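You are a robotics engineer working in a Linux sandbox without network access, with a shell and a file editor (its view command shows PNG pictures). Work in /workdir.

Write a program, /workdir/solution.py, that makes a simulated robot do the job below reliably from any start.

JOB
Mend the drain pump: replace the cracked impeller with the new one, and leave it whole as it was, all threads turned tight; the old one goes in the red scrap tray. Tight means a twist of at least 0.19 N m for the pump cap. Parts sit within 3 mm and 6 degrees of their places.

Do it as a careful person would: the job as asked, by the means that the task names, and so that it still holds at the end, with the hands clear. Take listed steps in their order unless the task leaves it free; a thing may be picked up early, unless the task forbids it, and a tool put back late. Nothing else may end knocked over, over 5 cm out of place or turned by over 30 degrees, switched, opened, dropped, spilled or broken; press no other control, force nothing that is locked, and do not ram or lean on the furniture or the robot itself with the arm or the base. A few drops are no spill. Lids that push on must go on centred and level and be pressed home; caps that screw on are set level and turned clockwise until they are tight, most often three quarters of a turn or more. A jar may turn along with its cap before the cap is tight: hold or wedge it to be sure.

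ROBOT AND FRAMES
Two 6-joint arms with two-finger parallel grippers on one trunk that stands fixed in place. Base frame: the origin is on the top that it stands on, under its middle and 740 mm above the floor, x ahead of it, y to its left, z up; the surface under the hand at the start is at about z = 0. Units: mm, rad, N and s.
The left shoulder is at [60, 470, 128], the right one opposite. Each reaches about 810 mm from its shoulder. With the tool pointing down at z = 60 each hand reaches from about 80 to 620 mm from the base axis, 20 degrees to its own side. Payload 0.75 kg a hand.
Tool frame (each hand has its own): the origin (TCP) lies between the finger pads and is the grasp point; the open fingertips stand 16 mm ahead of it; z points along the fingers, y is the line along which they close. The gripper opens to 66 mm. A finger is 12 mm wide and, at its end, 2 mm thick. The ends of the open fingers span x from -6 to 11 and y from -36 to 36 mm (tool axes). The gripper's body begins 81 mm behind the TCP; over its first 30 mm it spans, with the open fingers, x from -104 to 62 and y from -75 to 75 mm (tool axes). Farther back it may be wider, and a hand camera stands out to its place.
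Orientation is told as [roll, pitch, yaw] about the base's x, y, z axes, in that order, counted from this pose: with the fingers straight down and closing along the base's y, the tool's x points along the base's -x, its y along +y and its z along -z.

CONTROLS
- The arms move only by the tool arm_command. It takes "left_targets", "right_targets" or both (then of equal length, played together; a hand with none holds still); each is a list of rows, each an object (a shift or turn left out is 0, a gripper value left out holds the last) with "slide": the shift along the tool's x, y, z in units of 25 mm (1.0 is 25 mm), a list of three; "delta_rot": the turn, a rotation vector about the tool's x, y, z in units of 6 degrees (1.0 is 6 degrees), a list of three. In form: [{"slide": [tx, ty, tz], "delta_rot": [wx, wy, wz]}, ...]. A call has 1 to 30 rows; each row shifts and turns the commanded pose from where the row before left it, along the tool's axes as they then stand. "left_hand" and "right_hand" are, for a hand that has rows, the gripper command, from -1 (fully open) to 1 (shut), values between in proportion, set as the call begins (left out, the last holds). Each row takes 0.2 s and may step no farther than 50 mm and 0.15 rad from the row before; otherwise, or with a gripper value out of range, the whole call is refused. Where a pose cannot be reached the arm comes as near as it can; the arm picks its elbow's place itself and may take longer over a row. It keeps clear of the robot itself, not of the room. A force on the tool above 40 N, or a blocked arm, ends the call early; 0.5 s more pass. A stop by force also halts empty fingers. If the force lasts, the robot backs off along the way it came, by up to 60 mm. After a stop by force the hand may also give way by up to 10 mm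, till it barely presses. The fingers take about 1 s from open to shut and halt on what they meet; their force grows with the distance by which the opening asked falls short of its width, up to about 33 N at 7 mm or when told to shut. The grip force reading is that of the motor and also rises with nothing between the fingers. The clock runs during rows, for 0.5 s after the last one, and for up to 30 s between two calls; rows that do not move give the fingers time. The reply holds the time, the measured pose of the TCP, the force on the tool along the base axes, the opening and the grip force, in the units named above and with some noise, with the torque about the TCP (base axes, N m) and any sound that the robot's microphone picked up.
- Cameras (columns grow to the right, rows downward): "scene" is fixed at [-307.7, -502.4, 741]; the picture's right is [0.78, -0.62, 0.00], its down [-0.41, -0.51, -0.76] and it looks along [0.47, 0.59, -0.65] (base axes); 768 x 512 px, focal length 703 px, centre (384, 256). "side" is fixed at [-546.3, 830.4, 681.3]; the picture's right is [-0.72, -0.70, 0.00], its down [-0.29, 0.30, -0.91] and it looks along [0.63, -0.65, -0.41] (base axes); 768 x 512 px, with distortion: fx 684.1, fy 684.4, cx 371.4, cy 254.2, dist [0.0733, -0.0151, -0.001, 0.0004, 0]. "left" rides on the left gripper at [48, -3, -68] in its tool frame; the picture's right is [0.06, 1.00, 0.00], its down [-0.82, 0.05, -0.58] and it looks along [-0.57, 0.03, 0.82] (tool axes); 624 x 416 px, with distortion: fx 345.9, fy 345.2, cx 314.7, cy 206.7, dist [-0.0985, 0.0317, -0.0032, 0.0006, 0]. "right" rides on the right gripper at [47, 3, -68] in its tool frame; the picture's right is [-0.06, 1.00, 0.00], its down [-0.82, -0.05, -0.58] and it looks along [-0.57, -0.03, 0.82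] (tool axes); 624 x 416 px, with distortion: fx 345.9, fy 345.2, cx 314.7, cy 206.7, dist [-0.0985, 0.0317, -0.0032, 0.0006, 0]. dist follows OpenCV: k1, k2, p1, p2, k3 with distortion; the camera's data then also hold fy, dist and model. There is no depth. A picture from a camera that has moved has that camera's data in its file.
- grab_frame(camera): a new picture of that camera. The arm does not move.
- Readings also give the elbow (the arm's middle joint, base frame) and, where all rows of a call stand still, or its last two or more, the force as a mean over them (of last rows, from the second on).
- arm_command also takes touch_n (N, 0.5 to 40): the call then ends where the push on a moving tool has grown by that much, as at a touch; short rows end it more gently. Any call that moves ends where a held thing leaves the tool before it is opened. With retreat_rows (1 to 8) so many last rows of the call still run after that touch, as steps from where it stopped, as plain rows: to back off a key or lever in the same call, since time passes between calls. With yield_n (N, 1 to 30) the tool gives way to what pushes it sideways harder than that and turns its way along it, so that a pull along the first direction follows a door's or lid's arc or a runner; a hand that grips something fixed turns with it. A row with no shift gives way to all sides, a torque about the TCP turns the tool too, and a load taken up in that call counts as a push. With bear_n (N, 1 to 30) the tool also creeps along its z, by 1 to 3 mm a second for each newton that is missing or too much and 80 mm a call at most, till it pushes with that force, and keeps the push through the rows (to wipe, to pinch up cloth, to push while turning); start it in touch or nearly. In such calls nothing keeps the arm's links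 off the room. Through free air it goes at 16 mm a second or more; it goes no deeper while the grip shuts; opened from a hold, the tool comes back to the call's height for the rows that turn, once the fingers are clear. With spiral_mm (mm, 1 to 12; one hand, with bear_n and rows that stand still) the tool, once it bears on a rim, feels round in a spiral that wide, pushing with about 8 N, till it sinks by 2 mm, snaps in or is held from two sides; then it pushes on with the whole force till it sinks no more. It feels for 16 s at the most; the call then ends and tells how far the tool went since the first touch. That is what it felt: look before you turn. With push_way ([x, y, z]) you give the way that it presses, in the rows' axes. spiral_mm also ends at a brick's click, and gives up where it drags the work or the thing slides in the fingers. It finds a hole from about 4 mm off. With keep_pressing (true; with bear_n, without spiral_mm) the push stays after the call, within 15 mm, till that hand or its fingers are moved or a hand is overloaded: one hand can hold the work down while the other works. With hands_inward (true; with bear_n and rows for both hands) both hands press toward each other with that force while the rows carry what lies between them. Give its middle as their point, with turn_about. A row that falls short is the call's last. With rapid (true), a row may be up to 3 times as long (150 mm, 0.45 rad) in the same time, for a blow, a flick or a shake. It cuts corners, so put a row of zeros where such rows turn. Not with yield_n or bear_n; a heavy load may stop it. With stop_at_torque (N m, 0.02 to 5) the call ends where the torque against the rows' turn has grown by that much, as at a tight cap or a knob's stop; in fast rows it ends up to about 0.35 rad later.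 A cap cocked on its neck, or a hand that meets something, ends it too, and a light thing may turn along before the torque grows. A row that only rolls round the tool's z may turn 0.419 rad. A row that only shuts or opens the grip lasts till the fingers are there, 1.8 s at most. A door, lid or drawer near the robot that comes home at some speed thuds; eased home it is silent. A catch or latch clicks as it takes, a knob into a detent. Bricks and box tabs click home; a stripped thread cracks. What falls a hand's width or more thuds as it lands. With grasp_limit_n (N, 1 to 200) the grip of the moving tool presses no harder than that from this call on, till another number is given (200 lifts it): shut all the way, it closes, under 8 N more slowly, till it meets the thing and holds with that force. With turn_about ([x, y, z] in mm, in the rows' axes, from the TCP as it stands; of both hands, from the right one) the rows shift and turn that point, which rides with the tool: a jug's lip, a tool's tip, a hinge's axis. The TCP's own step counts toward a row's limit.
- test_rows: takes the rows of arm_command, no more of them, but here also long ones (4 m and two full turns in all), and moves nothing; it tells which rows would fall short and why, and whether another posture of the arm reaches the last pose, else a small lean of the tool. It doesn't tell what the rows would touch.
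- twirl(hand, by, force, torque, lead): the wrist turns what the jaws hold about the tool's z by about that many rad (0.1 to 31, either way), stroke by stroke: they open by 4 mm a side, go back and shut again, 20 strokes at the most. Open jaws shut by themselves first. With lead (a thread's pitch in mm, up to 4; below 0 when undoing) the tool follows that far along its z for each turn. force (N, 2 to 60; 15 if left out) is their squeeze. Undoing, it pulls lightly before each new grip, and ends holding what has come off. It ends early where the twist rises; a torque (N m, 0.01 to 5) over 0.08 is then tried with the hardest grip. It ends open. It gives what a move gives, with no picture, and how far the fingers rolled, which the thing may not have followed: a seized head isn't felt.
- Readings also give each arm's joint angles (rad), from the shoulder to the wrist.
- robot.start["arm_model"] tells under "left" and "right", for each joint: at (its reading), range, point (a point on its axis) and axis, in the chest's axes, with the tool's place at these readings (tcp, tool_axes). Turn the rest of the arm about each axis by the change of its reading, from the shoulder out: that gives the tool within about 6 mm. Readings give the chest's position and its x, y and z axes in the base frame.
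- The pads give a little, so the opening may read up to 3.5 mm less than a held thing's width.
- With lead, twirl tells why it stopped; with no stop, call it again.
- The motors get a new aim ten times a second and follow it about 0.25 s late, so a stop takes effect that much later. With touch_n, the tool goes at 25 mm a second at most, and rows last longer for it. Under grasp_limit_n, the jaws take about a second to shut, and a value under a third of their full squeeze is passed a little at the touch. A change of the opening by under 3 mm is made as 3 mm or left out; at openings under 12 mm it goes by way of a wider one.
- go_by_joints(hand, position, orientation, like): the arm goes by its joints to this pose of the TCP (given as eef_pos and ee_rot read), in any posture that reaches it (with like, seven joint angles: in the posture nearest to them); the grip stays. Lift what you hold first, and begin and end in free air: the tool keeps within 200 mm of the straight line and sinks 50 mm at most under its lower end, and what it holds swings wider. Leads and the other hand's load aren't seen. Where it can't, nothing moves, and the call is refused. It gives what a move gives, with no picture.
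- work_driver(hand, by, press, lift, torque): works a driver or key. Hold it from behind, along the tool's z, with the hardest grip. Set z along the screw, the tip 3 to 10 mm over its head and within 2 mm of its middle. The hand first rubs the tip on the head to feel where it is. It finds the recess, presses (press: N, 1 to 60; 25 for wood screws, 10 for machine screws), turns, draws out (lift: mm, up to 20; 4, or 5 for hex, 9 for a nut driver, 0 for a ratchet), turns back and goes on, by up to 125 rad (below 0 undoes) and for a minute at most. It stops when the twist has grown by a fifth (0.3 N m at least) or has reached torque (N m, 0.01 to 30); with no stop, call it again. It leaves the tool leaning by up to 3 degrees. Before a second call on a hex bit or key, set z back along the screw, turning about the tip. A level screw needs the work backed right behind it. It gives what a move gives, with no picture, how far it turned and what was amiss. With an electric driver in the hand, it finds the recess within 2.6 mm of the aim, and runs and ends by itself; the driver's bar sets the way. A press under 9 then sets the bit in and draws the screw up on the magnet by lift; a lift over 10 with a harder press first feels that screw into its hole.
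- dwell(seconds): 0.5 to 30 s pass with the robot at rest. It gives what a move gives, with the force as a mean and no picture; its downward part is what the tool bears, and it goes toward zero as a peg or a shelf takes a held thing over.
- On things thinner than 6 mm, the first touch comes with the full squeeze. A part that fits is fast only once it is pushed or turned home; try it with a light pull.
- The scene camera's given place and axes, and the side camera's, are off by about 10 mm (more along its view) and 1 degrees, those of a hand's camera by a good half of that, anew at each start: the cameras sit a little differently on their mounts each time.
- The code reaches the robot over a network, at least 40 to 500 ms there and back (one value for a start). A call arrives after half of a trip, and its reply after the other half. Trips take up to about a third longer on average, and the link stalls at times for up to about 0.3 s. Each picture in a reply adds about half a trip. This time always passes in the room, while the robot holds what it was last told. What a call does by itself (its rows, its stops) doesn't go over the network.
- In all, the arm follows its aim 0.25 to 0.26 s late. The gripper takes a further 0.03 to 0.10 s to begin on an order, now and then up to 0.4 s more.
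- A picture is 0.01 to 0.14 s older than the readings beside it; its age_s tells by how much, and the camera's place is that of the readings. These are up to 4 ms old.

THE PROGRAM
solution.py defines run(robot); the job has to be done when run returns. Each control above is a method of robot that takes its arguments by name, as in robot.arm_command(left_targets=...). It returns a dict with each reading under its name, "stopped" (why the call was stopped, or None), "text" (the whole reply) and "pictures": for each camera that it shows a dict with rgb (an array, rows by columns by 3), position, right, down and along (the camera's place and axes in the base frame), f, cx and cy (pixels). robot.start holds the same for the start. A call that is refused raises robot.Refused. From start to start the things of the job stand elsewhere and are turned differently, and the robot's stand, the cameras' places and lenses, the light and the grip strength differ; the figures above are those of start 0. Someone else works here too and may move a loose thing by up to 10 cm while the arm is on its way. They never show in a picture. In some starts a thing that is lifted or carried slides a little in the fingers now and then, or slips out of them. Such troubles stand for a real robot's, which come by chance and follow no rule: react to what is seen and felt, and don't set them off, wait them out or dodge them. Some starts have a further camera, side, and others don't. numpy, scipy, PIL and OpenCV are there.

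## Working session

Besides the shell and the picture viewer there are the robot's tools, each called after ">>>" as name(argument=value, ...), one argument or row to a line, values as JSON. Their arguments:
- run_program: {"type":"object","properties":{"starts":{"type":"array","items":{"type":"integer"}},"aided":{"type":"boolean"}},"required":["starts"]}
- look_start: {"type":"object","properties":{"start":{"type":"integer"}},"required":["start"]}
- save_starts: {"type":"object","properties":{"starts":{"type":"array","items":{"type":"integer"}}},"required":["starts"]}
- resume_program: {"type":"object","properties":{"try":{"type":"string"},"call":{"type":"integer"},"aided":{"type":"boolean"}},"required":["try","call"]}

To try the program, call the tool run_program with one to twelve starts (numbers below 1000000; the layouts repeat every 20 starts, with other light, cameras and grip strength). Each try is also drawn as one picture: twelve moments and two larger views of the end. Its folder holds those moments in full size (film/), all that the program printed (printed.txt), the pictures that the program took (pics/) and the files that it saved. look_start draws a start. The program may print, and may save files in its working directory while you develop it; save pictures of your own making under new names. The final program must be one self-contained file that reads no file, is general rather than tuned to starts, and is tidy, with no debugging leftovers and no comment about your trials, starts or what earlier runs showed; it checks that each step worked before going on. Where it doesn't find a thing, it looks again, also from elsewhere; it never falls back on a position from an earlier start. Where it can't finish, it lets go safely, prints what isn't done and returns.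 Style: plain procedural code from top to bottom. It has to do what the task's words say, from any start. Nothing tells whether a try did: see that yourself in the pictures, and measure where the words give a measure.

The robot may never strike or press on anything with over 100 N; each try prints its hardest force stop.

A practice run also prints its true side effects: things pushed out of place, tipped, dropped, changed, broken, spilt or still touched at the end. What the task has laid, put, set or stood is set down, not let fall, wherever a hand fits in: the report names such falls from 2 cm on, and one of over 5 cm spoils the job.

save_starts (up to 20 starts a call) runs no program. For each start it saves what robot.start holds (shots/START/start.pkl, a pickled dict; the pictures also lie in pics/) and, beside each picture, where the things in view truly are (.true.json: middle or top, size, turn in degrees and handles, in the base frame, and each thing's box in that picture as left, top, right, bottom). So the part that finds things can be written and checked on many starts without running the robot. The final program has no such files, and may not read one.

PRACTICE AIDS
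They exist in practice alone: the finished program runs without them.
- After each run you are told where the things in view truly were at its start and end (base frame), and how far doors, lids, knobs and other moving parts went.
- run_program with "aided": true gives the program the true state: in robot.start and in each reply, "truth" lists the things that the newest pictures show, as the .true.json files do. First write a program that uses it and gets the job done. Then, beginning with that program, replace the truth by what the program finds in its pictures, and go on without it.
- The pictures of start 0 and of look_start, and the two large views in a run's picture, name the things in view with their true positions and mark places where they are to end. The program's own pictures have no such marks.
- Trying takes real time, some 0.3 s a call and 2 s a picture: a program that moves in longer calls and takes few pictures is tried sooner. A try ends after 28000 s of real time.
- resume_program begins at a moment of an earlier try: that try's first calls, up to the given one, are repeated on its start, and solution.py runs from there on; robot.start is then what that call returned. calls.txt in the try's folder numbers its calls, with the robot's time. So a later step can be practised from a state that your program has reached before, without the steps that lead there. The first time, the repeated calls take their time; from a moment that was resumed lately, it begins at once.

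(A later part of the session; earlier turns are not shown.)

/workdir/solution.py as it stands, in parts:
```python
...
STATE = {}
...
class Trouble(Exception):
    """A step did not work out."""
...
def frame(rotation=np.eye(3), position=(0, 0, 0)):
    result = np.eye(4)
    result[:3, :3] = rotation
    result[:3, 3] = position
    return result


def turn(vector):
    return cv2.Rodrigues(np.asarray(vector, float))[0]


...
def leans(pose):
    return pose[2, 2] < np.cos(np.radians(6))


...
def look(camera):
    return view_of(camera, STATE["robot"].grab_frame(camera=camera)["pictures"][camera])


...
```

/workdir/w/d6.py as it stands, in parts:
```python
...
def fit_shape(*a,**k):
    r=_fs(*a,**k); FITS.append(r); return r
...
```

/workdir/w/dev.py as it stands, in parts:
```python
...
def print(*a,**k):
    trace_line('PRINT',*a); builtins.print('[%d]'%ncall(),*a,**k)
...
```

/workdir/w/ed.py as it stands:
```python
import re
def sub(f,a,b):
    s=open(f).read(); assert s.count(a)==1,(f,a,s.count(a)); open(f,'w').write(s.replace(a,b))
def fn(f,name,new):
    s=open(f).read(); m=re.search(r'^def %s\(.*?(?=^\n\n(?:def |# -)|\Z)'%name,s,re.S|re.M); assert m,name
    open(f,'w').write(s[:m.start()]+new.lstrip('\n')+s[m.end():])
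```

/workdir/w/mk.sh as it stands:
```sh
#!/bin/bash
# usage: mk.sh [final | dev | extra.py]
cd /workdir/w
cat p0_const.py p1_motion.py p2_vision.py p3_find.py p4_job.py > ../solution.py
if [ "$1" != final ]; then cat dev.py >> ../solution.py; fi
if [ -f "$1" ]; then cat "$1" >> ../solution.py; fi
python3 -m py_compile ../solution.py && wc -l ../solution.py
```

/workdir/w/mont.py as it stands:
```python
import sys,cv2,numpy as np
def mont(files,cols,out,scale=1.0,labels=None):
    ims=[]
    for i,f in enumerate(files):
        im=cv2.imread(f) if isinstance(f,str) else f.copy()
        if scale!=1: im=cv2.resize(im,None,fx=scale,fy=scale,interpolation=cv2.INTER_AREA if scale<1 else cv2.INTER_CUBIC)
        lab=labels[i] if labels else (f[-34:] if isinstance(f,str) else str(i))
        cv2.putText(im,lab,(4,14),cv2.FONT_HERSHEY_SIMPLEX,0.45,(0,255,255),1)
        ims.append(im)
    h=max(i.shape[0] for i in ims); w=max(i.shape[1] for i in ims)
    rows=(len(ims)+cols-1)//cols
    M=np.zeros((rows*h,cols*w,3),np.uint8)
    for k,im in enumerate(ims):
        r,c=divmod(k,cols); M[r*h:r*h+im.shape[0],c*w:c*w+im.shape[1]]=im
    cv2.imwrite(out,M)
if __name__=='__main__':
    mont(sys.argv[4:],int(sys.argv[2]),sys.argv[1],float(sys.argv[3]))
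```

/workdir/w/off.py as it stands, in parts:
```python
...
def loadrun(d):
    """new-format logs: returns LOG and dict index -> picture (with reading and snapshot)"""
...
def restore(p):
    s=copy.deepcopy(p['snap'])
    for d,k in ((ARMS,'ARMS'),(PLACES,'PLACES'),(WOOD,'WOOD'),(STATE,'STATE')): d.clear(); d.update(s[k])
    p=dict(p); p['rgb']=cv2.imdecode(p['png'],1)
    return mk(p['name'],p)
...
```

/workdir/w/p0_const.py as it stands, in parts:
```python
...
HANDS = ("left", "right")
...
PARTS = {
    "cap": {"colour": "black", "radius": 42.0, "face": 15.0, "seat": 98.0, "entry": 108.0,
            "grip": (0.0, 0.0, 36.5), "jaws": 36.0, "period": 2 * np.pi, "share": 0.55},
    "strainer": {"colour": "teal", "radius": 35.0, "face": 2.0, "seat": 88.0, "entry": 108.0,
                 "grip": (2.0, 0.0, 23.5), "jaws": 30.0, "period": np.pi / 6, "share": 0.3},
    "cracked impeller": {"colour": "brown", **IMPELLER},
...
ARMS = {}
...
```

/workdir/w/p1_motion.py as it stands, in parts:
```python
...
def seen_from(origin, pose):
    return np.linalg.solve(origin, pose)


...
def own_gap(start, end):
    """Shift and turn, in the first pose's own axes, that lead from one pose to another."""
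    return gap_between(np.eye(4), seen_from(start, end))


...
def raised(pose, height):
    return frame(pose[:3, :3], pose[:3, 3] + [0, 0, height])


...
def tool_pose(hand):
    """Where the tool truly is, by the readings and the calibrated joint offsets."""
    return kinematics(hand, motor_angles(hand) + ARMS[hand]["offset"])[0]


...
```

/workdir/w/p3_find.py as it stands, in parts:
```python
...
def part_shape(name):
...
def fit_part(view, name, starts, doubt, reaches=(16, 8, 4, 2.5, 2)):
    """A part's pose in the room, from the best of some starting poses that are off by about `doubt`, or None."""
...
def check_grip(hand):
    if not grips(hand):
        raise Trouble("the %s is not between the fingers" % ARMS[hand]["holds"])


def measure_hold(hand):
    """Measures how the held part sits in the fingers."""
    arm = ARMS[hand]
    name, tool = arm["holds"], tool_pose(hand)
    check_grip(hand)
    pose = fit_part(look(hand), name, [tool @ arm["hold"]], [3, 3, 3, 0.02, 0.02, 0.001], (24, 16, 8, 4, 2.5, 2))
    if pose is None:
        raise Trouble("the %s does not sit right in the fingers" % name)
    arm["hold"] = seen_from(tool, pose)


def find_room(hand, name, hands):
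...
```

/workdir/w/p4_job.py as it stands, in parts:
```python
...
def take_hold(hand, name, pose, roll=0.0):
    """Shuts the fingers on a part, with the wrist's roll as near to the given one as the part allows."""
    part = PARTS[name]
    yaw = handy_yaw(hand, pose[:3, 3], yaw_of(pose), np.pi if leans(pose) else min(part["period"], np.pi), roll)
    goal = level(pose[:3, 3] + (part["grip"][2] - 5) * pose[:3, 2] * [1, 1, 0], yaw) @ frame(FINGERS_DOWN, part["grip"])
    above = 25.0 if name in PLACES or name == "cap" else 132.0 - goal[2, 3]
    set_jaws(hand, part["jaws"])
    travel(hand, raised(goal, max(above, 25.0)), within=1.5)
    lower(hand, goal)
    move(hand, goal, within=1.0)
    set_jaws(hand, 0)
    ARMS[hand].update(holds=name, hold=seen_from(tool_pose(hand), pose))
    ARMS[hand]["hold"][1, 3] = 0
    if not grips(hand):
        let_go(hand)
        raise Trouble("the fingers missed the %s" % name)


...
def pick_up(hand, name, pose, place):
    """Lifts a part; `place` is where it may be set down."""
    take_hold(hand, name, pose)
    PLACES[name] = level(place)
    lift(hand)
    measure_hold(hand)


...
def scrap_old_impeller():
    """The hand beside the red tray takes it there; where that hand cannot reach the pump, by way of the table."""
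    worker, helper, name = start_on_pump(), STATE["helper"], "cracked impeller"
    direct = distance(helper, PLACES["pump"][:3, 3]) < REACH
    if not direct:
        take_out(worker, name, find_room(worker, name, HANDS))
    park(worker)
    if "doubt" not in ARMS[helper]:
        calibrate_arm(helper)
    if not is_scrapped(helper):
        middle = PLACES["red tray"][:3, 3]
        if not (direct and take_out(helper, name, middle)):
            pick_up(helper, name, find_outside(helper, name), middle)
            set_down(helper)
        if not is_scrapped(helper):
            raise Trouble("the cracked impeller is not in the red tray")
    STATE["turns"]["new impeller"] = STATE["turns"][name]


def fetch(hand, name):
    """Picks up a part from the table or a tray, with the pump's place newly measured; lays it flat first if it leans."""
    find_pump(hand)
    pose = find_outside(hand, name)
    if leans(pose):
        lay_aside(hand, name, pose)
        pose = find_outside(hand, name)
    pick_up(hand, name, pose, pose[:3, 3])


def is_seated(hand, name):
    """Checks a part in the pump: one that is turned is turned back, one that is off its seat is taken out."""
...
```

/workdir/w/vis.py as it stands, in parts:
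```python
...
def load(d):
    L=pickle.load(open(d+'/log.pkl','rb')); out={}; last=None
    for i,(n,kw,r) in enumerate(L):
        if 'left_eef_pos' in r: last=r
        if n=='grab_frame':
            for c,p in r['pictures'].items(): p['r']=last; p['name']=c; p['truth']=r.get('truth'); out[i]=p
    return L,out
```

```bash
cd /workdir; cat > w/d18.py <<'E'
exec(open('w/off.py').read())
import glob
TN={'cap':'pump cap','strainer':'coin strainer'}
out=[]
for d in sorted(glob.glob('runs/02[0-9]_*')+glob.glob('runs/03[01]_*')):
    try: L,P=loadrun(d)
    except Exception as e: print(d,e); continue
    for i,p in P.items():
        h=p['name']
        if h in HANDS and p['snap']['ARMS'][h]['holds'] and 10.5<p['r'][h+'_opening']<17.5:
            name=p['snap']['ARMS'][h]['holds']
            t=[o for o in p['truth'] or [] if o['name']==TN.get(name,name)]
            out.append((d[5:],i,name,{k:v for k,v in p.items()},t[0] if t else None))
pickle.dump(out,open('w/holds.pkl','wb')); print(len(out)); print(out[0][4])
E
python3 w/d18.py; ls -la w/holds.pkl
```

```text
runs/027_start26 [Errno 2] No such file or directory: 'runs/027_start26/log.pkl'
372
{'name': 'pump cap', 'centre': [245.0, 40.0, 140.0], 'size': [84.0, 84.0, 34.0], 'yaw': 145.0, 'tilt': 3, 'foot_top_z': [120.0, 159.0], 'handles': [[245.0, 39.0, 148.0]]}
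-rw-r--r-- 1 agent agent 133663193 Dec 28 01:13 w/holds.pkl
```

```bash
cd /workdir; cat > w/d19.py <<'E'
exec(open('w/off.py').read())
import time
H=pickle.load(open('w/holds.pkl','rb'))
def shape(name):
    s=part_shape(name); s['bodies']=[(0.0,12.0 if name=='cap' else 8.0,15.0,PARTS[name]['grip'][2]+5)]; return s
def best(v,name,starts,doubt,reaches):
    b=None
    for st in starts:
        seen,_,c=fit_shape(v,seen_from(v['pose'],st),shape(name),doubt,reaches)
        if b is None or c[:,0].sum()>b[1][:,0].sum(): b=(v['pose']@seen,c)
    return b
res=[]
for d,i,name,p,t in H:
    if t is None: continue
    h=p['name']; v=restore(p); tool=tool_pose(h); g=tool@ARMS[h]['hold']; row=[]
    for starts,doubt,reaches in (([g],[3,3,3,.02,.02,.001],(24,16,8,4,2.5,2)),
                         ([raised(g,-z) for z in (0,4,8,12)],[3,3,3,.02,.02,.001],(16,8,4,2.5,2)),
                         ([raised(g,-z) for z in (0,4,8,12)],[3,3,3,.08,.08,.001],(16,8,4,2.5,2))):
        pose,c=best(v,name,starts,doubt,reaches)
        row.append((c[:,0].max()/max(c[0,1],20),np.degrees(np.arccos(min(1,pose[2,2]))),own_gap(g,pose)))
    res.append((d,i,name,t['tilt'] if 'tilt' in t else 0,row))
pickle.dump(res,open('w/holdres.pkl','wb'))
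for d,i,name,tt,row in res:
    if tt>2 or min(r[0] for r in row)<0.72 or abs(row[2][1]-tt)>2.5:
        print('%-12s %3d %-8s true %2d |'%(d,i,name[:8],tt),' | '.join('%.2f t%4.1f %s'%(r[0],r[1],np.round(r[2][:3],1)) for r in row))
for k in range(3):
    for name in PARTS:
        a=np.array([(r[4][k][0],r[4][k][1]-r[3]) for r in res if r[2]==name and r[3]<=2])
        print(k,name,len(a),'share pct',np.percentile(a[:,0],[0,5,50]),'tilt err',np.percentile(a[:,1],[5,50,95,100]))
E
time python3 w/d19.py
```

```text
020_start10  119 cap      true  3 | 0.81 t 1.5 [ 0.4 -0.2  0.1] | 0.84 t 1.5 [ 0.4 -0.2 -0.1] | 0.85 t 2.4 [ 0.6 -0.2  0.1]
020_start6   333 cap      true  5 | 0.12 t 0.3 [ 0.5 -0.2 -0.8] | 0.79 t 0.2 [ 1.  -0.3 -7.7] | 0.85 t 3.2 [ 1.8 -0.1 -8.9]
020_start9   145 strainer true  3 | 0.80 t 0.4 [-0.8  0.1 -0.9] | 0.80 t 0.4 [-0.8  0.1 -0.9] | 1.00 t 2.5 [-0.9  0.1 -0.4]
021_start14  234 new impe true  0 | 0.72 t 0.5 [ 0.1 -0.1  0.1] | 0.82 t 0.4 [ 0.1 -0.1 -0.8] | 0.79 t 0.9 [ 0.1 -0.1 -0.8]
021_start14  320 cap      true  3 | 0.38 t 0.4 [ 0.4 -0.1 -0.4] | 0.83 t 0.2 [ 0.7 -0.1 -5.6] | 0.89 t 2.0 [ 1.2 -0.1 -5.7]
021_start18  134 cap      true  2 | 0.63 t 1.4 [ 0.1 -0.6  0.7] | 0.63 t 1.4 [ 0.1 -0.6  0.7] | 0.67 t 2.3 [ 0.1 -0.6  0.5]
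021_start35  403 strainer true  6 | 0.76 t 0.7 [0.1 0.1 0.8] | 0.79 t 0.8 [0.1 0.  0.4] | 0.95 t 5.8 [-0.1  0.5 -0.5]
021_start35  406 strainer true  6 | 0.74 t 0.6 [-0.2  0.1  0.1] | 0.79 t 0.7 [-0.2  0.1 -0.2] | 1.00 t 5.6 [-0.4  0.5 -1.2]
022_start24  131 cap      true  3 | 0.76 t 1.0 [ 0.2 -0.5  0.7] | 0.76 t 1.0 [ 0.2 -0.5  0.7] | 0.83 t 2.4 [ 0.2 -0.5  0.6]
022_start24  368 cap      true  2 | 0.46 t 0.2 [-0.2  0.1  0.1] | 0.80 t 0.0 [ 0.7 -0.1 -3.6] | 0.84 t 1.9 [ 1.  -0.  -3.9]
025_start20   20 cap      true  0 | 0.71 t 2.8 [-0.6 -0.5  0.3] | 0.71 t 2.8 [-0.6 -0.5  0.3] | 0.83 t 1.1 [-0.9 -0.6  0.2]
026_start12  552 cap      true  0 | 0.69 t 0.4 [0.1 0.  0.1] | 0.69 t 0.4 [0.1 0.  0.1] | 0.69 t 0.4 [0.1 0.  0.1]
026_start20  521 cap      true  4 | 0.28 t 0.2 [-0.1  0.3 -3.2] | 0.70 t 0.2 [-1.2  0.2 -6.5] | 0.70 t 0.8 [-1.2  0.2 -6.7]
026_start26  254 cracked  true  0 | 0.74 t 0.8 [-0.4 -0.1  1. ] | 0.71 t 0.8 [-0.4 -0.1  1. ] | 0.74 t 2.1 [-0.3 -0.1  0.9]
026_start26  322 cracked  true  0 | 0.71 t 0.3 [-0.1 -1.5 -0. ] | 0.71 t 0.3 [-0.1 -1.5  0. ] | 0.74 t 0.6 [-0.1 -1.5  0.1]
028_start21   17 strainer true 23 | 0.87 t21.4 [ 0.6 -0.  -0.9] | 0.89 t21.3 [ 0.6 -0.  -0.9] | 0.95 t20.8 [ 0.8 -0.  -1. ]
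029_start26  218 cracked  true  0 | 0.74 t 0.5 [0.1 0.4 1. ] | 0.74 t 0.5 [0.1 0.4 1. ] | 0.88 t 2.7 [-0.1  0.6 -0.3]
030_start21  147 cap      true  3 | 0.79 t 1.7 [ 0.3 -0.3  0.7] | 0.79 t 1.7 [ 0.3 -0.3  0.7] | 0.87 t 2.7 [ 0.6 -0.3  0.6]
030_start27  144 cap      true  2 | 0.72 t 1.1 [ 0.5 -0.4  0.8] | 0.72 t 1.1 [ 0.5 -0.4  0.8] | 0.78 t 1.8 [ 0.5 -0.5  0.7]
030_start27  382 strainer true 13 | 0.94 t12.2 [ 0.3 -0.  -0.5] | 0.94 t12.3 [ 0.3 -0.  -0.6] | 0.97 t11.8 [ 0.3 -0.  -0.4]
030_start28  149 cap      true  1 | 0.71 t 0.5 [ 0.  -0.2  0.6] | 0.71 t 0.5 [ 0.  -0.2  0.6] | 0.76 t 1.7 [ 0.3 -0.2  0.5]
030_start31  142 cap      true  3 | 0.83 t 1.3 [ 0.9 -0.2  0.7] | 0.86 t 1.3 [ 0.9 -0.2  0.5] | 0.86 t 2.0 [ 1.  -0.2  0.7]
030_start34  172 strainer true  5 | 0.63 t 0.6 [-0.3  1.2 -5.7] | 0.80 t 0.5 [-1.5  0.7 -9.7] | 0.93 t 4.7 [-1.8  0.9 -9.3]
031_start32  245 strainer true 11 | 0.74 t 0.4 [-0.6  0.6 -0.4] | 0.74 t 0.4 [-0.6  0.6 -0.4] | 0.78 t 3.1 [-0.6  0.5  0.5]
031_start32  378 new impe true  3 | 0.97 t 0.6 [-0.1  0.7 -0.2] | 0.94 t 0.6 [-0.1  0.7 -0.7] | 0.94 t 1.0 [-0.1  0.7 -0.7]
031_start32  470 cap      true  0 | 0.71 t 0.3 [-0.  -0.   0.1] | 0.71 t 0.3 [-0.  -0.   0.1] | 0.71 t 0.4 [-0.  -0.1  0.2]
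031_start34  168 cap      true  1 | 0.36 t12.3 [0.4 2.4 0.3] | 0.36 t12.3 [0.4 2.4 0.2] | 0.74 t 5.7 [0.4 1.3 0.8]
031_start34  331 new impe true 11 | 0.77 t12.3 [-0.3  0.1 -0.5] | 0.77 t12.3 [-0.3  0.1 -0.5] | 0.77 t11.5 [-0.3  0.1 -1.1]
031_start36  190 strainer true  9 | 0.92 t10.0 [ 1.5 -0.1 -4.7] | 0.92 t10.0 [ 1.5 -0.1 -4.7] | 0.89 t 9.4 [ 1.7 -0.1 -4.8]
031_start36  266 cracked  true  0 | 0.68 t 0.6 [-0.2 -0.2  0.7] | 0.68 t 0.6 [-0.2 -0.2  0.7] | 0.68 t 1.0 [-0.2 -0.2  0.6]
031_start36  300 new impe true  0 | 0.53 t 0.0 [-0.5 -0.1 -1.7] | 0.91 t 0.1 [ 0.2  0.1 -5.9] | 0.91 t 0.6 [ 0.2  0.1 -5.9]
031_start39  169 cap      true 12 | 0.90 t11.3 [-0.4  0.8 -0.6] | 0.90 t11.3 [-0.4  0.8 -0.6] | 0.90 t11.5 [-0.4  0.7 -0.6]
031_start39  312 new impe true 11 | 0.95 t10.5 [-0.5  0.   0.5] | 0.93 t10.4 [-0.1  0.  -0.2] | 0.95 t 9.6 [-0.2  0.   0.1]
0 cap 115 share pct [0.36 0.71 0.83] tilt err [-0.87  0.17  1.11 11.31]
0 strainer 96 share pct [0.76 0.9  1.  ] tilt err [-0.87  0.23  0.83  1.17]
0 cracked impeller 52 share pct [0.68 0.74 0.94] tilt err [-0.71  0.09  0.66  0.82]
0 new impeller 90 share pct [0.53 0.82 0.91] tilt err [-0.72  0.2   0.52  0.8 ]
1 cap 115 share pct [0.36 0.72 0.84] tilt err [-0.79  0.17  1.11 11.31]
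1 strainer 96 share pct [0.76 0.92 1.  ] tilt err [-0.85  0.23  0.76  1.17]
1 cracked impeller 52 share pct [0.68 0.73 0.94] tilt err [-0.71  0.09  0.66  0.82]
1 new impeller 90 share pct [0.74 0.82 0.91] tilt err [-0.72  0.21  0.52  0.8 ]
2 cap 115 share pct [0.67 0.75 0.85] tilt err [-0.51  0.24  1.1   4.68]
2 strainer 96 share pct [0.79 0.94 1.  ] tilt err [-0.75  0.38  1.09  1.74]
2 cracked impeller 52 share pct [0.68 0.75 0.94] tilt err [0.07 0.98 2.32 2.67]
2 new impeller 90 share pct [0.74 0.83 0.91] tilt err [-0.43  0.53  1.32  1.72]
real	1m15.875s
user	1m15.896s
sys	0m0.160s
```

```bash
cd /workdir/w; python3 - <<'E'
from ed import *
fn('p3_find.py','measure_hold','''def measure_hold(hand):
    """Measures how the held part sits in the fingers; it may have slid down in them."""
    arm = ARMS[hand]
    name, tool = arm["holds"], tool_pose(hand)
    check_grip(hand)
    starts = [raised(tool @ arm["hold"], -slid) for slid in (0, 4, 8, 12)]
    pose = fit_part(look(hand), name, starts, [3, 3, 3, 0.04, 0.04, 0.001])
    if pose is None:
        raise Trouble("the %s does not sit right in the fingers" % name)
    arm["hold"] = seen_from(tool, pose)
''')
sub('p4_job.py','''    ARMS[hand].update(holds=name, hold=seen_from(tool_pose(hand), pose))
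    ARMS[hand]["hold"][1, 3] = 0
''','''    hold = seen_from(tool_pose(hand), pose)
    hold = frame(turn([-hold[1, 2], 0, 0])) @ hold  # The pads square the part and centre it.
    hold[1, 3] = 0
    ARMS[hand].update(holds=name, hold=hold)
''')
sub('p4_job.py','''    pick_up(hand, name, pose, pose[:3, 3])
''','''    pick_up(hand, name, pose, pose[:3, 3])
    if ARMS[hand]["hold"][2, 3] > PARTS[name]["grip"][2] + 2.5:
        raise Trouble("the %s has slid in the fingers" % name)
''')
E
cd ..; grep -h "measure_hold" runs/029*/trace.txt runs/03*/trace.txt | grep -o "tcp in part \[[^]]*\]" | awk '{print $NF}' | tr -d ']' | sort -n | awk '{printf "%s ",$1}'; cd w; ./mk.sh final; awk 'length>120' ../solution.py
```

```text
                  21.99 22.13 22.16 22.19 22.24 22.27 22.51 22.54 22.61 22.64 22.71 22.74 22.76 22.92 22.95 23.03 23.09 23.11 23.12 23.19 23.27 23.36 23.38 23.44 23.47 23.61 23.62 23.62 23.63 23.69 23.88 24.08 24.36 24.63 24.85 24.96 25.72 27.14 28.07 29.64 30.24 30.31 30.34 30.38 30.42 30.57 30.59 30.62 30.78 30.84 30.95 30.98 31.01 31.15 31.18 31.19 31.22 31.24 31.35 31.39 31.41 31.43 31.43 31.44 31.47 31.51 31.52 31.54 31.56 31.58 31.65 31.71 31.76 31.79 31.96 31.99 32.03 32.06 32.07 32.07 32.29 32.31 32.31 32.48 32.52 32.67 32.76 32.96 33.22 33.25 33.31 33.42 34.01 34.31 34.47 34.63 34.81 34.96 35.06 35.08 35.11 35.11 35.14 35.16 35.18 35.21 35.21 35.23 35.25 35.27 35.27 35.37 35.52 35.55 35.55 35.66 35.79 35.79 35.85 35.91 35.95 35.99 36.04 36.07 36.46 36.55 36.55 36.58 36.62 36.65 36.73 36.87 37.11 37.21 37.21 1314 ../solution.py
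    """Picks up a part from the table or a tray, with the pump's place newly measured; lays it flat first if it leans."""
```

```bash
cd /workdir/w; python3 - <<'E'
from ed import *
sub('p4_job.py','''    """Picks up a part from the table or a tray, with the pump's place newly measured; lays it flat first if it leans."""''','''    """Measures the pump's place anew and picks up a part from the table or a tray; lays it flat first if it leans."""''')
sub('p4_job.py','''STATE["turns"]["new impeller"] = STATE["turns"][name]''','''STATE["turns"]["new impeller"] = STATE["turns"].get(name, 0.0)''')
E
./mk.sh final; awk 'length>120' ../solution.py; mkdir -p old/v5; cp p?_*.py old/v5/
```

```text
1314 ../solution.py
```

>>> run_program(
  starts=[40,41,42,43,44,45,46,47,48,49],
)

```text
start 40: the program ran to its end; ended at 777 s after 456 calls; force stops 0; side effects: none; picture: runs/032_start40/film.png
truly, at the start (base frame, mm): drain pump middle [255.0, 39.0, 54.0], turned -66.0 degrees; new impeller middle [204.0, 296.0, 17.0], turned -108.0 degrees; pump cap middle [255.0, 39.0, 115.0], turned -66.0 degrees; pump scrap top [257.0, -250.0, 4.0], turned -70.0 degrees; pump leaflet middle [509.0, 132.0, 133.0], turned -95.0 degrees; red scrap tray middle [257.0, -250.0, 6.0], turned -70.0 degrees; green spares tray middle [259.0, 325.0, 6.0], turned -108.0 degrees
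truly, at the end (base frame, mm): drain pump middle [255.0, 39.0, 54.0], turned -66.0 degrees; new impeller middle [255.0, 39.0, 73.0], turned -156.0 degrees; pump cap middle [255.0, 39.0, 115.0], turned -65.0 degrees; cracked impeller middle [254.0, -250.0, 17.0], turned -131.0 degrees; pump scrap top [257.0, -250.0, 4.0], turned -70.0 degrees; green spares tray middle [259.0, 325.0, 6.0], turned -108.0 degrees; red scrap tray middle [257.0, -250.0, 6.0], turned -70.0 degrees; pump leaflet middle [509.0, 132.0, 133.0], turned -95.0 degrees; blue tape gun middle [61.0, 744.0, 29.0], turned 10.0 degrees
The pump is mended.

start 41: the program ran to its end; ended at 890 s after 494 calls; force stops 0; side effects: none; picture: runs/032_start41/film.png
truly, at the start (base frame, mm): drain pump middle [309.0, 20.0, 54.0], turned -109.0 degrees; new impeller middle [209.0, 259.0, 17.0], turned -77.0 degrees; pump cap middle [309.0, 20.0, 115.0], turned -109.0 degrees; pump scrap top [269.0, -226.0, 4.0], turned -80.0 degrees; pump leaflet middle [530.0, 65.0, 133.0], turned -85.0 degrees; green spares tray middle [240.0, 312.0, 6.0], turned -77.0 degrees; red scrap tray middle [269.0, -226.0, 6.0], turned -80.0 degrees
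truly, at the end (base frame, mm): drain pump middle [309.0, 20.0, 54.0], turned -109.0 degrees; new impeller middle [309.0, 20.0, 73.0], turned -21.0 degrees; pump cap middle [309.0, 20.0, 115.0], turned -108.0 degrees; cracked impeller middle [266.0, -226.0, 17.0], turned 138.0 degrees; pump scrap top [269.0, -226.0, 4.0], turned -80.0 degrees; green spares tray middle [240.0, 312.0, 6.0], turned -77.0 degrees; red scrap tray middle [269.0, -226.0, 6.0], turned -80.0 degrees
The pump is mended.

start 42: the program ran to its end; ended at 735 s after 465 calls; force stops 0; side effects: none; picture: runs/032_start42/film.png
truly, at the start (base frame, mm): drain pump middle [365.0, 91.0, 54.0], turned -53.0 degrees; new impeller middle [247.0, 313.0, 17.0], turned -82.0 degrees; pump cap middle [365.0, 91.0, 115.0], turned -53.0 degrees; pump scrap top [339.0, -165.0, 4.0], turned -94.0 degrees; red scrap tray middle [339.0, -165.0, 6.0], turned -94.0 degrees; green spares tray middle [283.0, 363.0, 6.0], turned -82.0 degrees; pump leaflet middle [587.0, 83.0, 133.0], turned -89.0 degrees
truly, at the end (base frame, mm): drain pump middle [365.0, 91.0, 54.0], turned -53.0 degrees; new impeller middle [365.0, 91.0, 73.0], turned -53.0 degrees; pump cap middle [365.0, 91.0, 115.0], turned -53.0 degrees; cracked impeller middle [340.0, -165.0, 17.0], turned -131.0 degrees; pump scrap top [339.0, -165.0, 4.0], turned -94.0 degrees; green spares tray middle [283.0, 363.0, 6.0], turned -82.0 degrees; red scrap tray middle [339.0, -165.0, 6.0], turned -94.0 degrees
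The pump is mended.

start 43: the program ran to its end; ended at 749 s after 443 calls; force stops 0; side effects: none; picture: runs/032_start43/film.png
truly, at the start (base frame, mm): drain pump middle [156.0, 1.0, 54.0], turned -70.0 degrees; new impeller middle [215.0, 205.0, 17.0], turned -80.0 degrees; pump cap middle [156.0, 1.0, 115.0], turned -70.0 degrees; pump scrap top [260.0, -231.0, 4.0], turned -93.0 degrees; pump leaflet middle [506.0, 64.0, 133.0], turned -81.0 degrees; red scrap tray middle [260.0, -231.0, 6.0], turned -93.0 degrees; green spares tray middle [249.0, 257.0, 6.0], turned -80.0 degrees
truly, at the end (base frame, mm): drain pump middle [156.0, 1.0, 54.0], turned -70.0 degrees; new impeller middle [156.0, 1.0, 73.0], turned -69.0 degrees; pump cap middle [156.0, 1.0, 115.0], turned -71.0 degrees; cracked impeller middle [258.0, -232.0, 17.0], turned -133.0 degrees; pump scrap top [260.0, -231.0, 4.0], turned -93.0 degrees; green spares tray middle [249.0, 257.0, 6.0], turned -80.0 degrees; red scrap tray middle [260.0, -231.0, 6.0], turned -93.0 degrees; blue tape gun middle [61.0, 694.0, 29.0], turned 10.0 degrees
The pump is mended.

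start 44: the program ran to its end; ended at 940 s after 470 calls; force stops 0; side effects: none; picture: runs/032_start44/film.png
truly, at the start (base frame, mm): drain pump middle [288.0, 7.0, 54.0], turned -90.0 degrees; new impeller middle [311.0, 255.0, 17.0], turned -90.0 degrees; pump cap middle [288.0, 7.0, 115.0], turned -90.0 degrees; pump scrap top [403.0, -242.0, 4.0], turned -86.0 degrees; red scrap tray middle [403.0, -242.0, 6.0], turned -86.0 degrees; green spares tray middle [353.0, 300.0, 6.0], turned -90.0 degrees; pump leaflet middle [589.0, 125.0, 133.0], turned -90.0 degrees
truly, at the end (base frame, mm): drain pump middle [289.0, 7.0, 54.0], turned -90.0 degrees; new impeller middle [288.0, 8.0, 73.0], turned 178.0 degrees; pump cap middle [289.0, 7.0, 115.0], turned -90.0 degrees; cracked impeller middle [402.0, -239.0, 17.0], turned -147.0 degrees; pump scrap top [403.0, -242.0, 4.0], turned -86.0 degrees; green spares tray middle [353.0, 300.0, 6.0], turned -90.0 degrees; red scrap tray middle [403.0, -242.0, 6.0], turned -86.0 degrees; blue tape gun middle [161.0, 744.0, 29.0], turned 10.0 degrees
The pump is mended.

start 45: the program ran to its end; ended at 435 s after 277 calls; force stops 0; side effects: none; picture: runs/032_start45/film.png
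truly, at the start (base frame, mm): drain pump middle [367.0, 80.0, 54.0], turned -87.0 degrees; new impeller middle [238.0, 362.0, 17.0], turned -126.0 degrees; pump cap middle [367.0, 80.0, 115.0], turned -87.0 degrees; pump scrap top [334.0, -191.0, 4.0], turned -83.0 degrees; red scrap tray middle [334.0, -191.0, 6.0], turned -83.0 degrees; green spares tray middle [299.0, 373.0, 6.0], turned -126.0 degrees; pump leaflet middle [591.0, 150.0, 133.0], turned -93.0 degrees
truly, at the end (base frame, mm): drain pump middle [367.0, 80.0, 54.0], turned -87.0 degrees; new impeller middle [238.0, 362.0, 17.0], turned -126.0 degrees; coin strainer middle [303.0, 320.0, 13.0], turned -63.0 degrees; pump cap middle [235.0, 167.0, 17.0], turned 120.0 degrees; cracked impeller middle [239.0, 19.0, 13.0], turned -68.0 degrees; pump scrap top [334.0, -191.0, 4.0], turned -83.0 degrees; green spares tray middle [299.0, 373.0, 6.0], turned -126.0 degrees; red scrap tray middle [334.0, -191.0, 6.0], turned -83.0 degrees; blue tape gun middle [111.0, 794.0, 29.0], turned 10.0 degrees
scrap old impeller: the right camera does not show its fingers
scrap old impeller: the right camera does not show its fingers
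scrap old impeller: the right camera does not show its fingers
scrap old impeller: the right camera does not show its fingers
scrap old impeller: the right camera does not show its fingers
Not done: scrap old impeller, put impeller in, put strainer in, screw cap on, tidy up

start 46: the program ran to its end; ended at 761 s after 479 calls; force stops 0; side effects: none; picture: runs/032_start46/film.png
truly, at the start (base frame, mm): drain pump middle [196.0, 98.0, 54.0], turned -111.0 degrees; new impeller middle [236.0, 327.0, 17.0], turned -116.0 degrees; pump cap middle [196.0, 98.0, 115.0], turned -111.0 degrees; pump scrap top [335.0, -175.0, 4.0], turned -104.0 degrees; green spares tray middle [293.0, 349.0, 6.0], turned -116.0 degrees; red scrap tray middle [335.0, -175.0, 6.0], turned -104.0 degrees
truly, at the end (base frame, mm): drain pump middle [196.0, 98.0, 54.0], turned -111.0 degrees; new impeller middle [196.0, 99.0, 73.0], turned 159.0 degrees; pump cap middle [196.0, 98.0, 115.0], turned -109.0 degrees; cracked impeller middle [339.0, -174.0, 17.0], turned -132.0 degrees; pump scrap top [335.0, -175.0, 4.0], turned -104.0 degrees; green spares tray middle [293.0, 349.0, 6.0], turned -116.0 degrees; red scrap tray middle [335.0, -175.0, 6.0], turned -104.0 degrees; blue tape gun middle [111.0, 794.0, 29.0], turned 10.0 degrees
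The pump is mended.

start 47: the program ran to its end; ended at 717 s after 488 calls; force stops 0; side effects: none; picture: runs/032_start47/film.png
truly, at the start (base frame, mm): drain pump middle [316.0, 45.0, 54.0], turned -64.0 degrees; new impeller middle [209.0, 229.0, 17.0], turned -82.0 degrees; pump cap middle [316.0, 45.0, 115.0], turned -64.0 degrees; pump scrap top [311.0, -183.0, 4.0], turned -86.0 degrees; pump leaflet middle [530.0, -63.0, 133.0], turned -88.0 degrees; red scrap tray middle [311.0, -183.0, 6.0], turned -86.0 degrees; green spares tray middle [245.0, 279.0, 6.0], turned -82.0 degrees
truly, at the end (base frame, mm): drain pump middle [316.0, 44.0, 54.0], turned -64.0 degrees; new impeller middle [316.0, 44.0, 73.0], turned -64.0 degrees; pump cap middle [316.0, 44.0, 115.0], turned -62.0 degrees; cracked impeller middle [312.0, -183.0, 17.0], turned -126.0 degrees; pump scrap top [311.0, -183.0, 4.0], turned -86.0 degrees; green spares tray middle [245.0, 279.0, 6.0], turned -82.0 degrees; red scrap tray middle [311.0, -183.0, 6.0], turned -86.0 degrees; blue tape gun middle [61.0, 744.0, 29.0], turned 10.0 degrees; pump leaflet middle [530.0, -63.0, 133.0], turned -88.0 degrees
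The pump is mended.

start 48: the program ran to its end; ended at 730 s after 476 calls; force stops 0; side effects: none; picture: runs/032_start48/film.png
truly, at the start (base frame, mm): drain pump middle [284.0, -7.0, 54.0], turned -116.0 degrees; new impeller middle [243.0, 195.0, 17.0], turned -88.0 degrees; pump cap middle [284.0, -7.0, 115.0], turned -116.0 degrees; pump scrap top [369.0, -286.0, 4.0], turned -102.0 degrees; pump leaflet middle [551.0, 89.0, 133.0], turned -95.0 degrees; green spares tray middle [283.0, 242.0, 6.0], turned -88.0 degrees; red scrap tray middle [369.0, -286.0, 6.0], turned -102.0 degrees
truly, at the end (base frame, mm): drain pump middle [284.0, -7.0, 54.0], turned -116.0 degrees; new impeller middle [285.0, -7.0, 73.0], turned -27.0 degrees; pump cap middle [284.0, -7.0, 115.0], turned -114.0 degrees; cracked impeller middle [370.0, -284.0, 17.0], turned -150.0 degrees; pump scrap top [369.0, -286.0, 4.0], turned -102.0 degrees; red scrap tray middle [369.0, -286.0, 6.0], turned -102.0 degrees; green spares tray middle [283.0, 242.0, 6.0], turned -88.0 degrees; blue tape gun middle [111.0, 694.0, 29.0], turned 10.0 degrees
The pump is mended.

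start 49: the program ran to its end; ended at 693 s after 467 calls; force stops 0; side effects: none; picture: runs/032_start49/film.png
truly, at the start (base frame, mm): drain pump middle [215.0, -2.0, 54.0], turned -67.0 degrees; new impeller middle [158.0, 187.0, 17.0], turned -95.0 degrees; pump cap middle [215.0, -2.0, 115.0], turned -67.0 degrees; pump scrap top [232.0, -235.0, 4.0], turned -85.0 degrees; pump leaflet middle [465.0, -125.0, 133.0], turned -95.0 degrees; red scrap tray middle [232.0, -235.0, 6.0], turned -85.0 degrees; green spares tray middle [204.0, 229.0, 6.0], turned -95.0 degrees
truly, at the end (base frame, mm): drain pump middle [215.0, -2.0, 54.0], turned -67.0 degrees; new impeller middle [215.0, -3.0, 73.0], turned -66.0 degrees; pump cap middle [215.0, -2.0, 115.0], turned -67.0 degrees; cracked impeller middle [234.0, -236.0, 17.0], turned -128.0 degrees; pump scrap top [232.0, -235.0, 4.0], turned -85.0 degrees; green spares tray middle [204.0, 229.0, 6.0], turned -95.0 degrees; red scrap tray middle [232.0, -235.0, 6.0], turned -85.0 degrees; pump leaflet middle [465.0, -125.0, 133.0], turned -95.0 degrees; blue tape gun middle [11.0, 694.0, 29.0], turned 10.0 degrees
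The pump is mended.
```

```bash
cd /workdir; ls runs/032_start45 ; ls runs/032_start45/pics | tail -50 | tr '\n' ' '; tail -5 runs/032_start45/calls.txt | cut -c1-200
```

```text
calls.txt
film
film.png
pics
printed.txt
solution.py
262_left.json 262_left.png 264_left.json 264_left.png 266_left.json 266_left.png 269_right.json 269_right.png 271_right.json 271_right.png 274_right.json 274_right.png 277_right.json 277_right.png 279_left.json 279_left.png 281_left.json 281_left.png 283_left.json 283_left.png 286_left.json 286_left.png 288_left.json 288_left.png 291_right.json 291_right.png 293_right.json 293_right.png 295_right.json 295_right.png 297_right.json 297_right.png 299_left.json 299_left.png 302_left.json 302_left.png 304_left.json 304_left.png 306_left.json 306_left.png 308_left.json 308_left.png 311_right.json 311_right.png 313_right.json 313_right.png 315_right.json 315_right.png 317_right.json 317_right.png 273 428.6 s grab_frame
274 430.9 s arm_command
275 431.1 s grab_frame
276 434.5 s arm_command
277 434.7 s grab_frame
```

```bash
cd /workdir; ls runs/032_start45/pics | grep right.png | tr '\n' ' '; cat runs/032_start45/pics/311_right.json; cat > w/mm.py <<'E'
import cv2,sys,numpy as np,glob
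d=sys.argv[1]; ims=[]
for i in sys.argv[2].split(','):
    f=sorted(glob.glob('runs/%s/pics/%s_*.png'%(d,i)))[0] if '_' not in i else 'runs/%s/pics/%s.png'%(d,i)
    im=cv2.resize(cv2.imread(f),(624,416)); cv2.putText(im,i,(5,25),0,0.9,(0,255,255),2); ims.append(im)
n=3 if len(ims)>4 else 2 if len(ims)>1 else 1
while len(ims)%n: ims.append(ims[0]*0)
cv2.imwrite('w/m1.png',np.vstack([np.hstack(ims[i:i+n]) for i in range(0,len(ims),n)]))
E
python3 w/mm.py 032_start45 000_right,311,313,315,317,000_left
```

```text
000_right.png 228_right.png 230_right.png 232_right.png 234_right.png 249_right.png 251_right.png 253_right.png 256_right.png 269_right.png 271_right.png 274_right.png 277_right.png 291_right.png 293_right.png 295_right.png 297_right.png 311_right.png 313_right.png 315_right.png 317_right.png {"position": [394.9, -481.6, 310.5], "right": [-0.947, -0.3211, 0.0069], "down": [-0.2549, 0.7647, 0.5918], "along": [-0.1954, 0.5587, -0.8061], "f": 345.9, "cx": 314.7, "cy": 206.7, "fy": 345.2, "dist": [-0.0985, 0.0317, -0.0032, 0.0006, 0], "model": "radial", "age_s": 0.045}
```

View /workdir/w/m1.png

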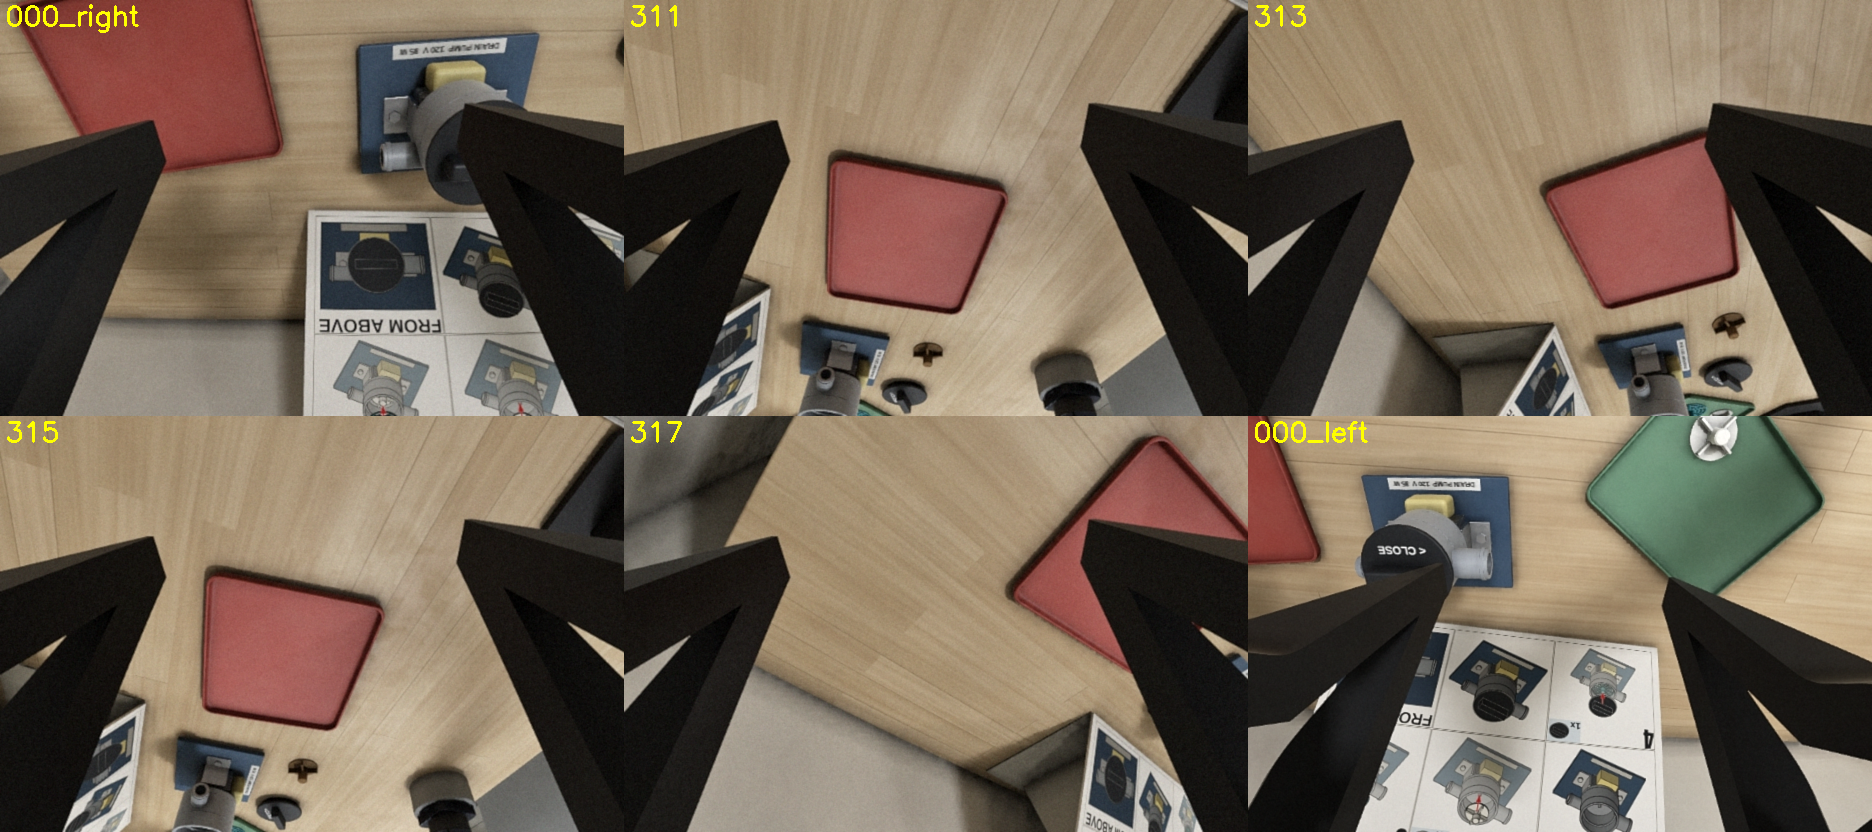

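>>> save_starts(
  starts=[45,100,101,102,103,104,105,106,107,108,109,110,111,112,113,114,115,116,117,118],
)

```text
shots/45: start.pkl, pics/000_scene.true.json, pics/000_right.true.json, pics/000_left.true.json, pics/000_side.true.json
shots/100: start.pkl, pics/000_scene.true.json, pics/000_right.true.json, pics/000_left.true.json, pics/000_side.true.json
shots/101: start.pkl, pics/000_scene.true.json, pics/000_right.true.json, pics/000_left.true.json, pics/000_side.true.json
shots/102: start.pkl, pics/000_scene.true.json, pics/000_right.true.json, pics/000_left.true.json, pics/000_side.true.json
shots/103: start.pkl, pics/000_scene.true.json, pics/000_right.true.json, pics/000_left.true.json, pics/000_side.true.json
shots/104: start.pkl, pics/000_scene.true.json, pics/000_right.true.json, pics/000_left.true.json, pics/000_side.true.json
shots/105: start.pkl, pics/000_scene.true.json, pics/000_right.true.json, pics/000_left.true.json, pics/000_side.true.json
shots/106: start.pkl, pics/000_scene.true.json, pics/000_right.true.json, pics/000_left.true.json, pics/000_side.true.json
shots/107: start.pkl, pics/000_scene.true.json, pics/000_right.true.json, pics/000_left.true.json, pics/000_side.true.json
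shots/108: start.pkl, pics/000_scene.true.json, pics/000_right.true.json, pics/000_left.true.json, pics/000_side.true.json
shots/109: start.pkl, pics/000_scene.true.json, pics/000_right.true.json, pics/000_left.true.json, pics/000_side.true.json
shots/110: start.pkl, pics/000_scene.true.json, pics/000_right.true.json, pics/000_left.true.json, pics/000_side.true.json
shots/111: start.pkl, pics/000_scene.true.json, pics/000_right.true.json, pics/000_left.true.json, pics/000_side.true.json
shots/112: start.pkl, pics/000_scene.true.json, pics/000_right.true.json, pics/000_left.true.json, pics/000_side.true.json
shots/113: start.pkl, pics/000_scene.true.json, pics/000_right.true.json, pics/000_left.true.json, pics/000_side.true.json
shots/114: start.pkl, pics/000_scene.true.json, pics/000_right.true.json, pics/000_left.true.json, pics/000_side.true.json
shots/115: start.pkl, pics/000_scene.true.json, pics/000_right.true.json, pics/000_left.true.json, pics/000_side.true.json
shots/116: start.pkl, pics/000_scene.true.json, pics/000_right.true.json, pics/000_left.true.json, pics/000_side.true.json
shots/117: start.pkl, pics/000_scene.true.json, pics/000_right.true.json, pics/000_left.true.json, pics/000_side.true.json
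shots/118: start.pkl, pics/000_scene.true.json, pics/000_right.true.json, pics/000_left.true.json, pics/000_side.true.json
```

```bash
cd /workdir; ls shots | tr '\n' ' '; df -h . | tail -1; du -sh runs shots w
```

```text
0 1 10 100 101 102 103 104 105 106 107 108 109 11 110 111 112 113 114 115 116 117 118 12 13 14 15 16 17 18 19 2 3 4 45 5 6 7 8 9 /dev/vda        252G  6.2G   76G   8% /
4.3G	runs
223M	shots
133M	w
```

>>> save_starts(
  starts=[119,120,121,122,123,124,125,126,127,128,129,130,131,132,133,134,135,136,137,138],
)

```text
shots/119: start.pkl, pics/000_scene.true.json, pics/000_right.true.json, pics/000_left.true.json, pics/000_side.true.json
shots/120: start.pkl, pics/000_scene.true.json, pics/000_right.true.json, pics/000_left.true.json, pics/000_side.true.json
shots/121: start.pkl, pics/000_scene.true.json, pics/000_right.true.json, pics/000_left.true.json, pics/000_side.true.json
shots/122: start.pkl, pics/000_scene.true.json, pics/000_right.true.json, pics/000_left.true.json, pics/000_side.true.json
shots/123: start.pkl, pics/000_scene.true.json, pics/000_right.true.json, pics/000_left.true.json, pics/000_side.true.json
shots/124: start.pkl, pics/000_scene.true.json, pics/000_right.true.json, pics/000_left.true.json, pics/000_side.true.json
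shots/125: start.pkl, pics/000_scene.true.json, pics/000_right.true.json, pics/000_left.true.json, pics/000_side.true.json
shots/126: start.pkl, pics/000_scene.true.json, pics/000_right.true.json, pics/000_left.true.json, pics/000_side.true.json
shots/127: start.pkl, pics/000_scene.true.json, pics/000_right.true.json, pics/000_left.true.json, pics/000_side.true.json
shots/128: start.pkl, pics/000_scene.true.json, pics/000_right.true.json, pics/000_left.true.json, pics/000_side.true.json
shots/129: start.pkl, pics/000_scene.true.json, pics/000_right.true.json, pics/000_left.true.json, pics/000_side.true.json
shots/130: start.pkl, pics/000_scene.true.json, pics/000_right.true.json, pics/000_left.true.json, pics/000_side.true.json
shots/131: start.pkl, pics/000_scene.true.json, pics/000_right.true.json, pics/000_left.true.json, pics/000_side.true.json
shots/132: start.pkl, pics/000_scene.true.json, pics/000_right.true.json, pics/000_left.true.json, pics/000_side.true.json
shots/133: start.pkl, pics/000_scene.true.json, pics/000_right.true.json, pics/000_left.true.json, pics/000_side.true.json
shots/134: start.pkl, pics/000_scene.true.json, pics/000_right.true.json, pics/000_left.true.json, pics/000_side.true.json
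shots/135: start.pkl, pics/000_scene.true.json, pics/000_right.true.json, pics/000_left.true.json, pics/000_side.true.json
shots/136: start.pkl, pics/000_scene.true.json, pics/000_right.true.json, pics/000_left.true.json, pics/000_side.true.json
shots/137: start.pkl, pics/000_scene.true.json, pics/000_right.true.json, pics/000_left.true.json, pics/000_side.true.json
shots/138: start.pkl, pics/000_scene.true.json, pics/000_right.true.json, pics/000_left.true.json, pics/000_side.true.json
```

>>> save_starts(
  starts=[139,140,141,142,143,144,145,146,147,148,149,150,151,152,153,154,155,156,157,158],
)

```text
shots/139: start.pkl, pics/000_scene.true.json, pics/000_right.true.json, pics/000_left.true.json, pics/000_side.true.json
shots/140: start.pkl, pics/000_scene.true.json, pics/000_right.true.json, pics/000_left.true.json, pics/000_side.true.json
shots/141: start.pkl, pics/000_scene.true.json, pics/000_right.true.json, pics/000_left.true.json, pics/000_side.true.json
shots/142: start.pkl, pics/000_scene.true.json, pics/000_right.true.json, pics/000_left.true.json, pics/000_side.true.json
shots/143: start.pkl, pics/000_scene.true.json, pics/000_right.true.json, pics/000_left.true.json, pics/000_side.true.json
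shots/144: start.pkl, pics/000_scene.true.json, pics/000_right.true.json, pics/000_left.true.json, pics/000_side.true.json
shots/145: start.pkl, pics/000_scene.true.json, pics/000_right.true.json, pics/000_left.true.json, pics/000_side.true.json
shots/146: start.pkl, pics/000_scene.true.json, pics/000_right.true.json, pics/000_left.true.json, pics/000_side.true.json
shots/147: start.pkl, pics/000_scene.true.json, pics/000_right.true.json, pics/000_left.true.json, pics/000_side.true.json
shots/148: start.pkl, pics/000_scene.true.json, pics/000_right.true.json, pics/000_left.true.json, pics/000_side.true.json
shots/149: start.pkl, pics/000_scene.true.json, pics/000_right.true.json, pics/000_left.true.json, pics/000_side.true.json
shots/150: start.pkl, pics/000_scene.true.json, pics/000_right.true.json, pics/000_left.true.json, pics/000_side.true.json
shots/151: start.pkl, pics/000_scene.true.json, pics/000_right.true.json, pics/000_left.true.json, pics/000_side.true.json
shots/152: start.pkl, pics/000_scene.true.json, pics/000_right.true.json, pics/000_left.true.json, pics/000_side.true.json
shots/153: start.pkl, pics/000_scene.true.json, pics/000_right.true.json, pics/000_left.true.json, pics/000_side.true.json
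shots/154: start.pkl, pics/000_scene.true.json, pics/000_right.true.json, pics/000_left.true.json, pics/000_side.true.json
shots/155: start.pkl, pics/000_scene.true.json, pics/000_right.true.json, pics/000_left.true.json, pics/000_side.true.json
shots/156: start.pkl, pics/000_scene.true.json, pics/000_right.true.json, pics/000_left.true.json, pics/000_side.true.json
shots/157: start.pkl, pics/000_scene.true.json, pics/000_right.true.json, pics/000_left.true.json, pics/000_side.true.json
shots/158: start.pkl, pics/000_scene.true.json, pics/000_right.true.json, pics/000_left.true.json, pics/000_side.true.json
```

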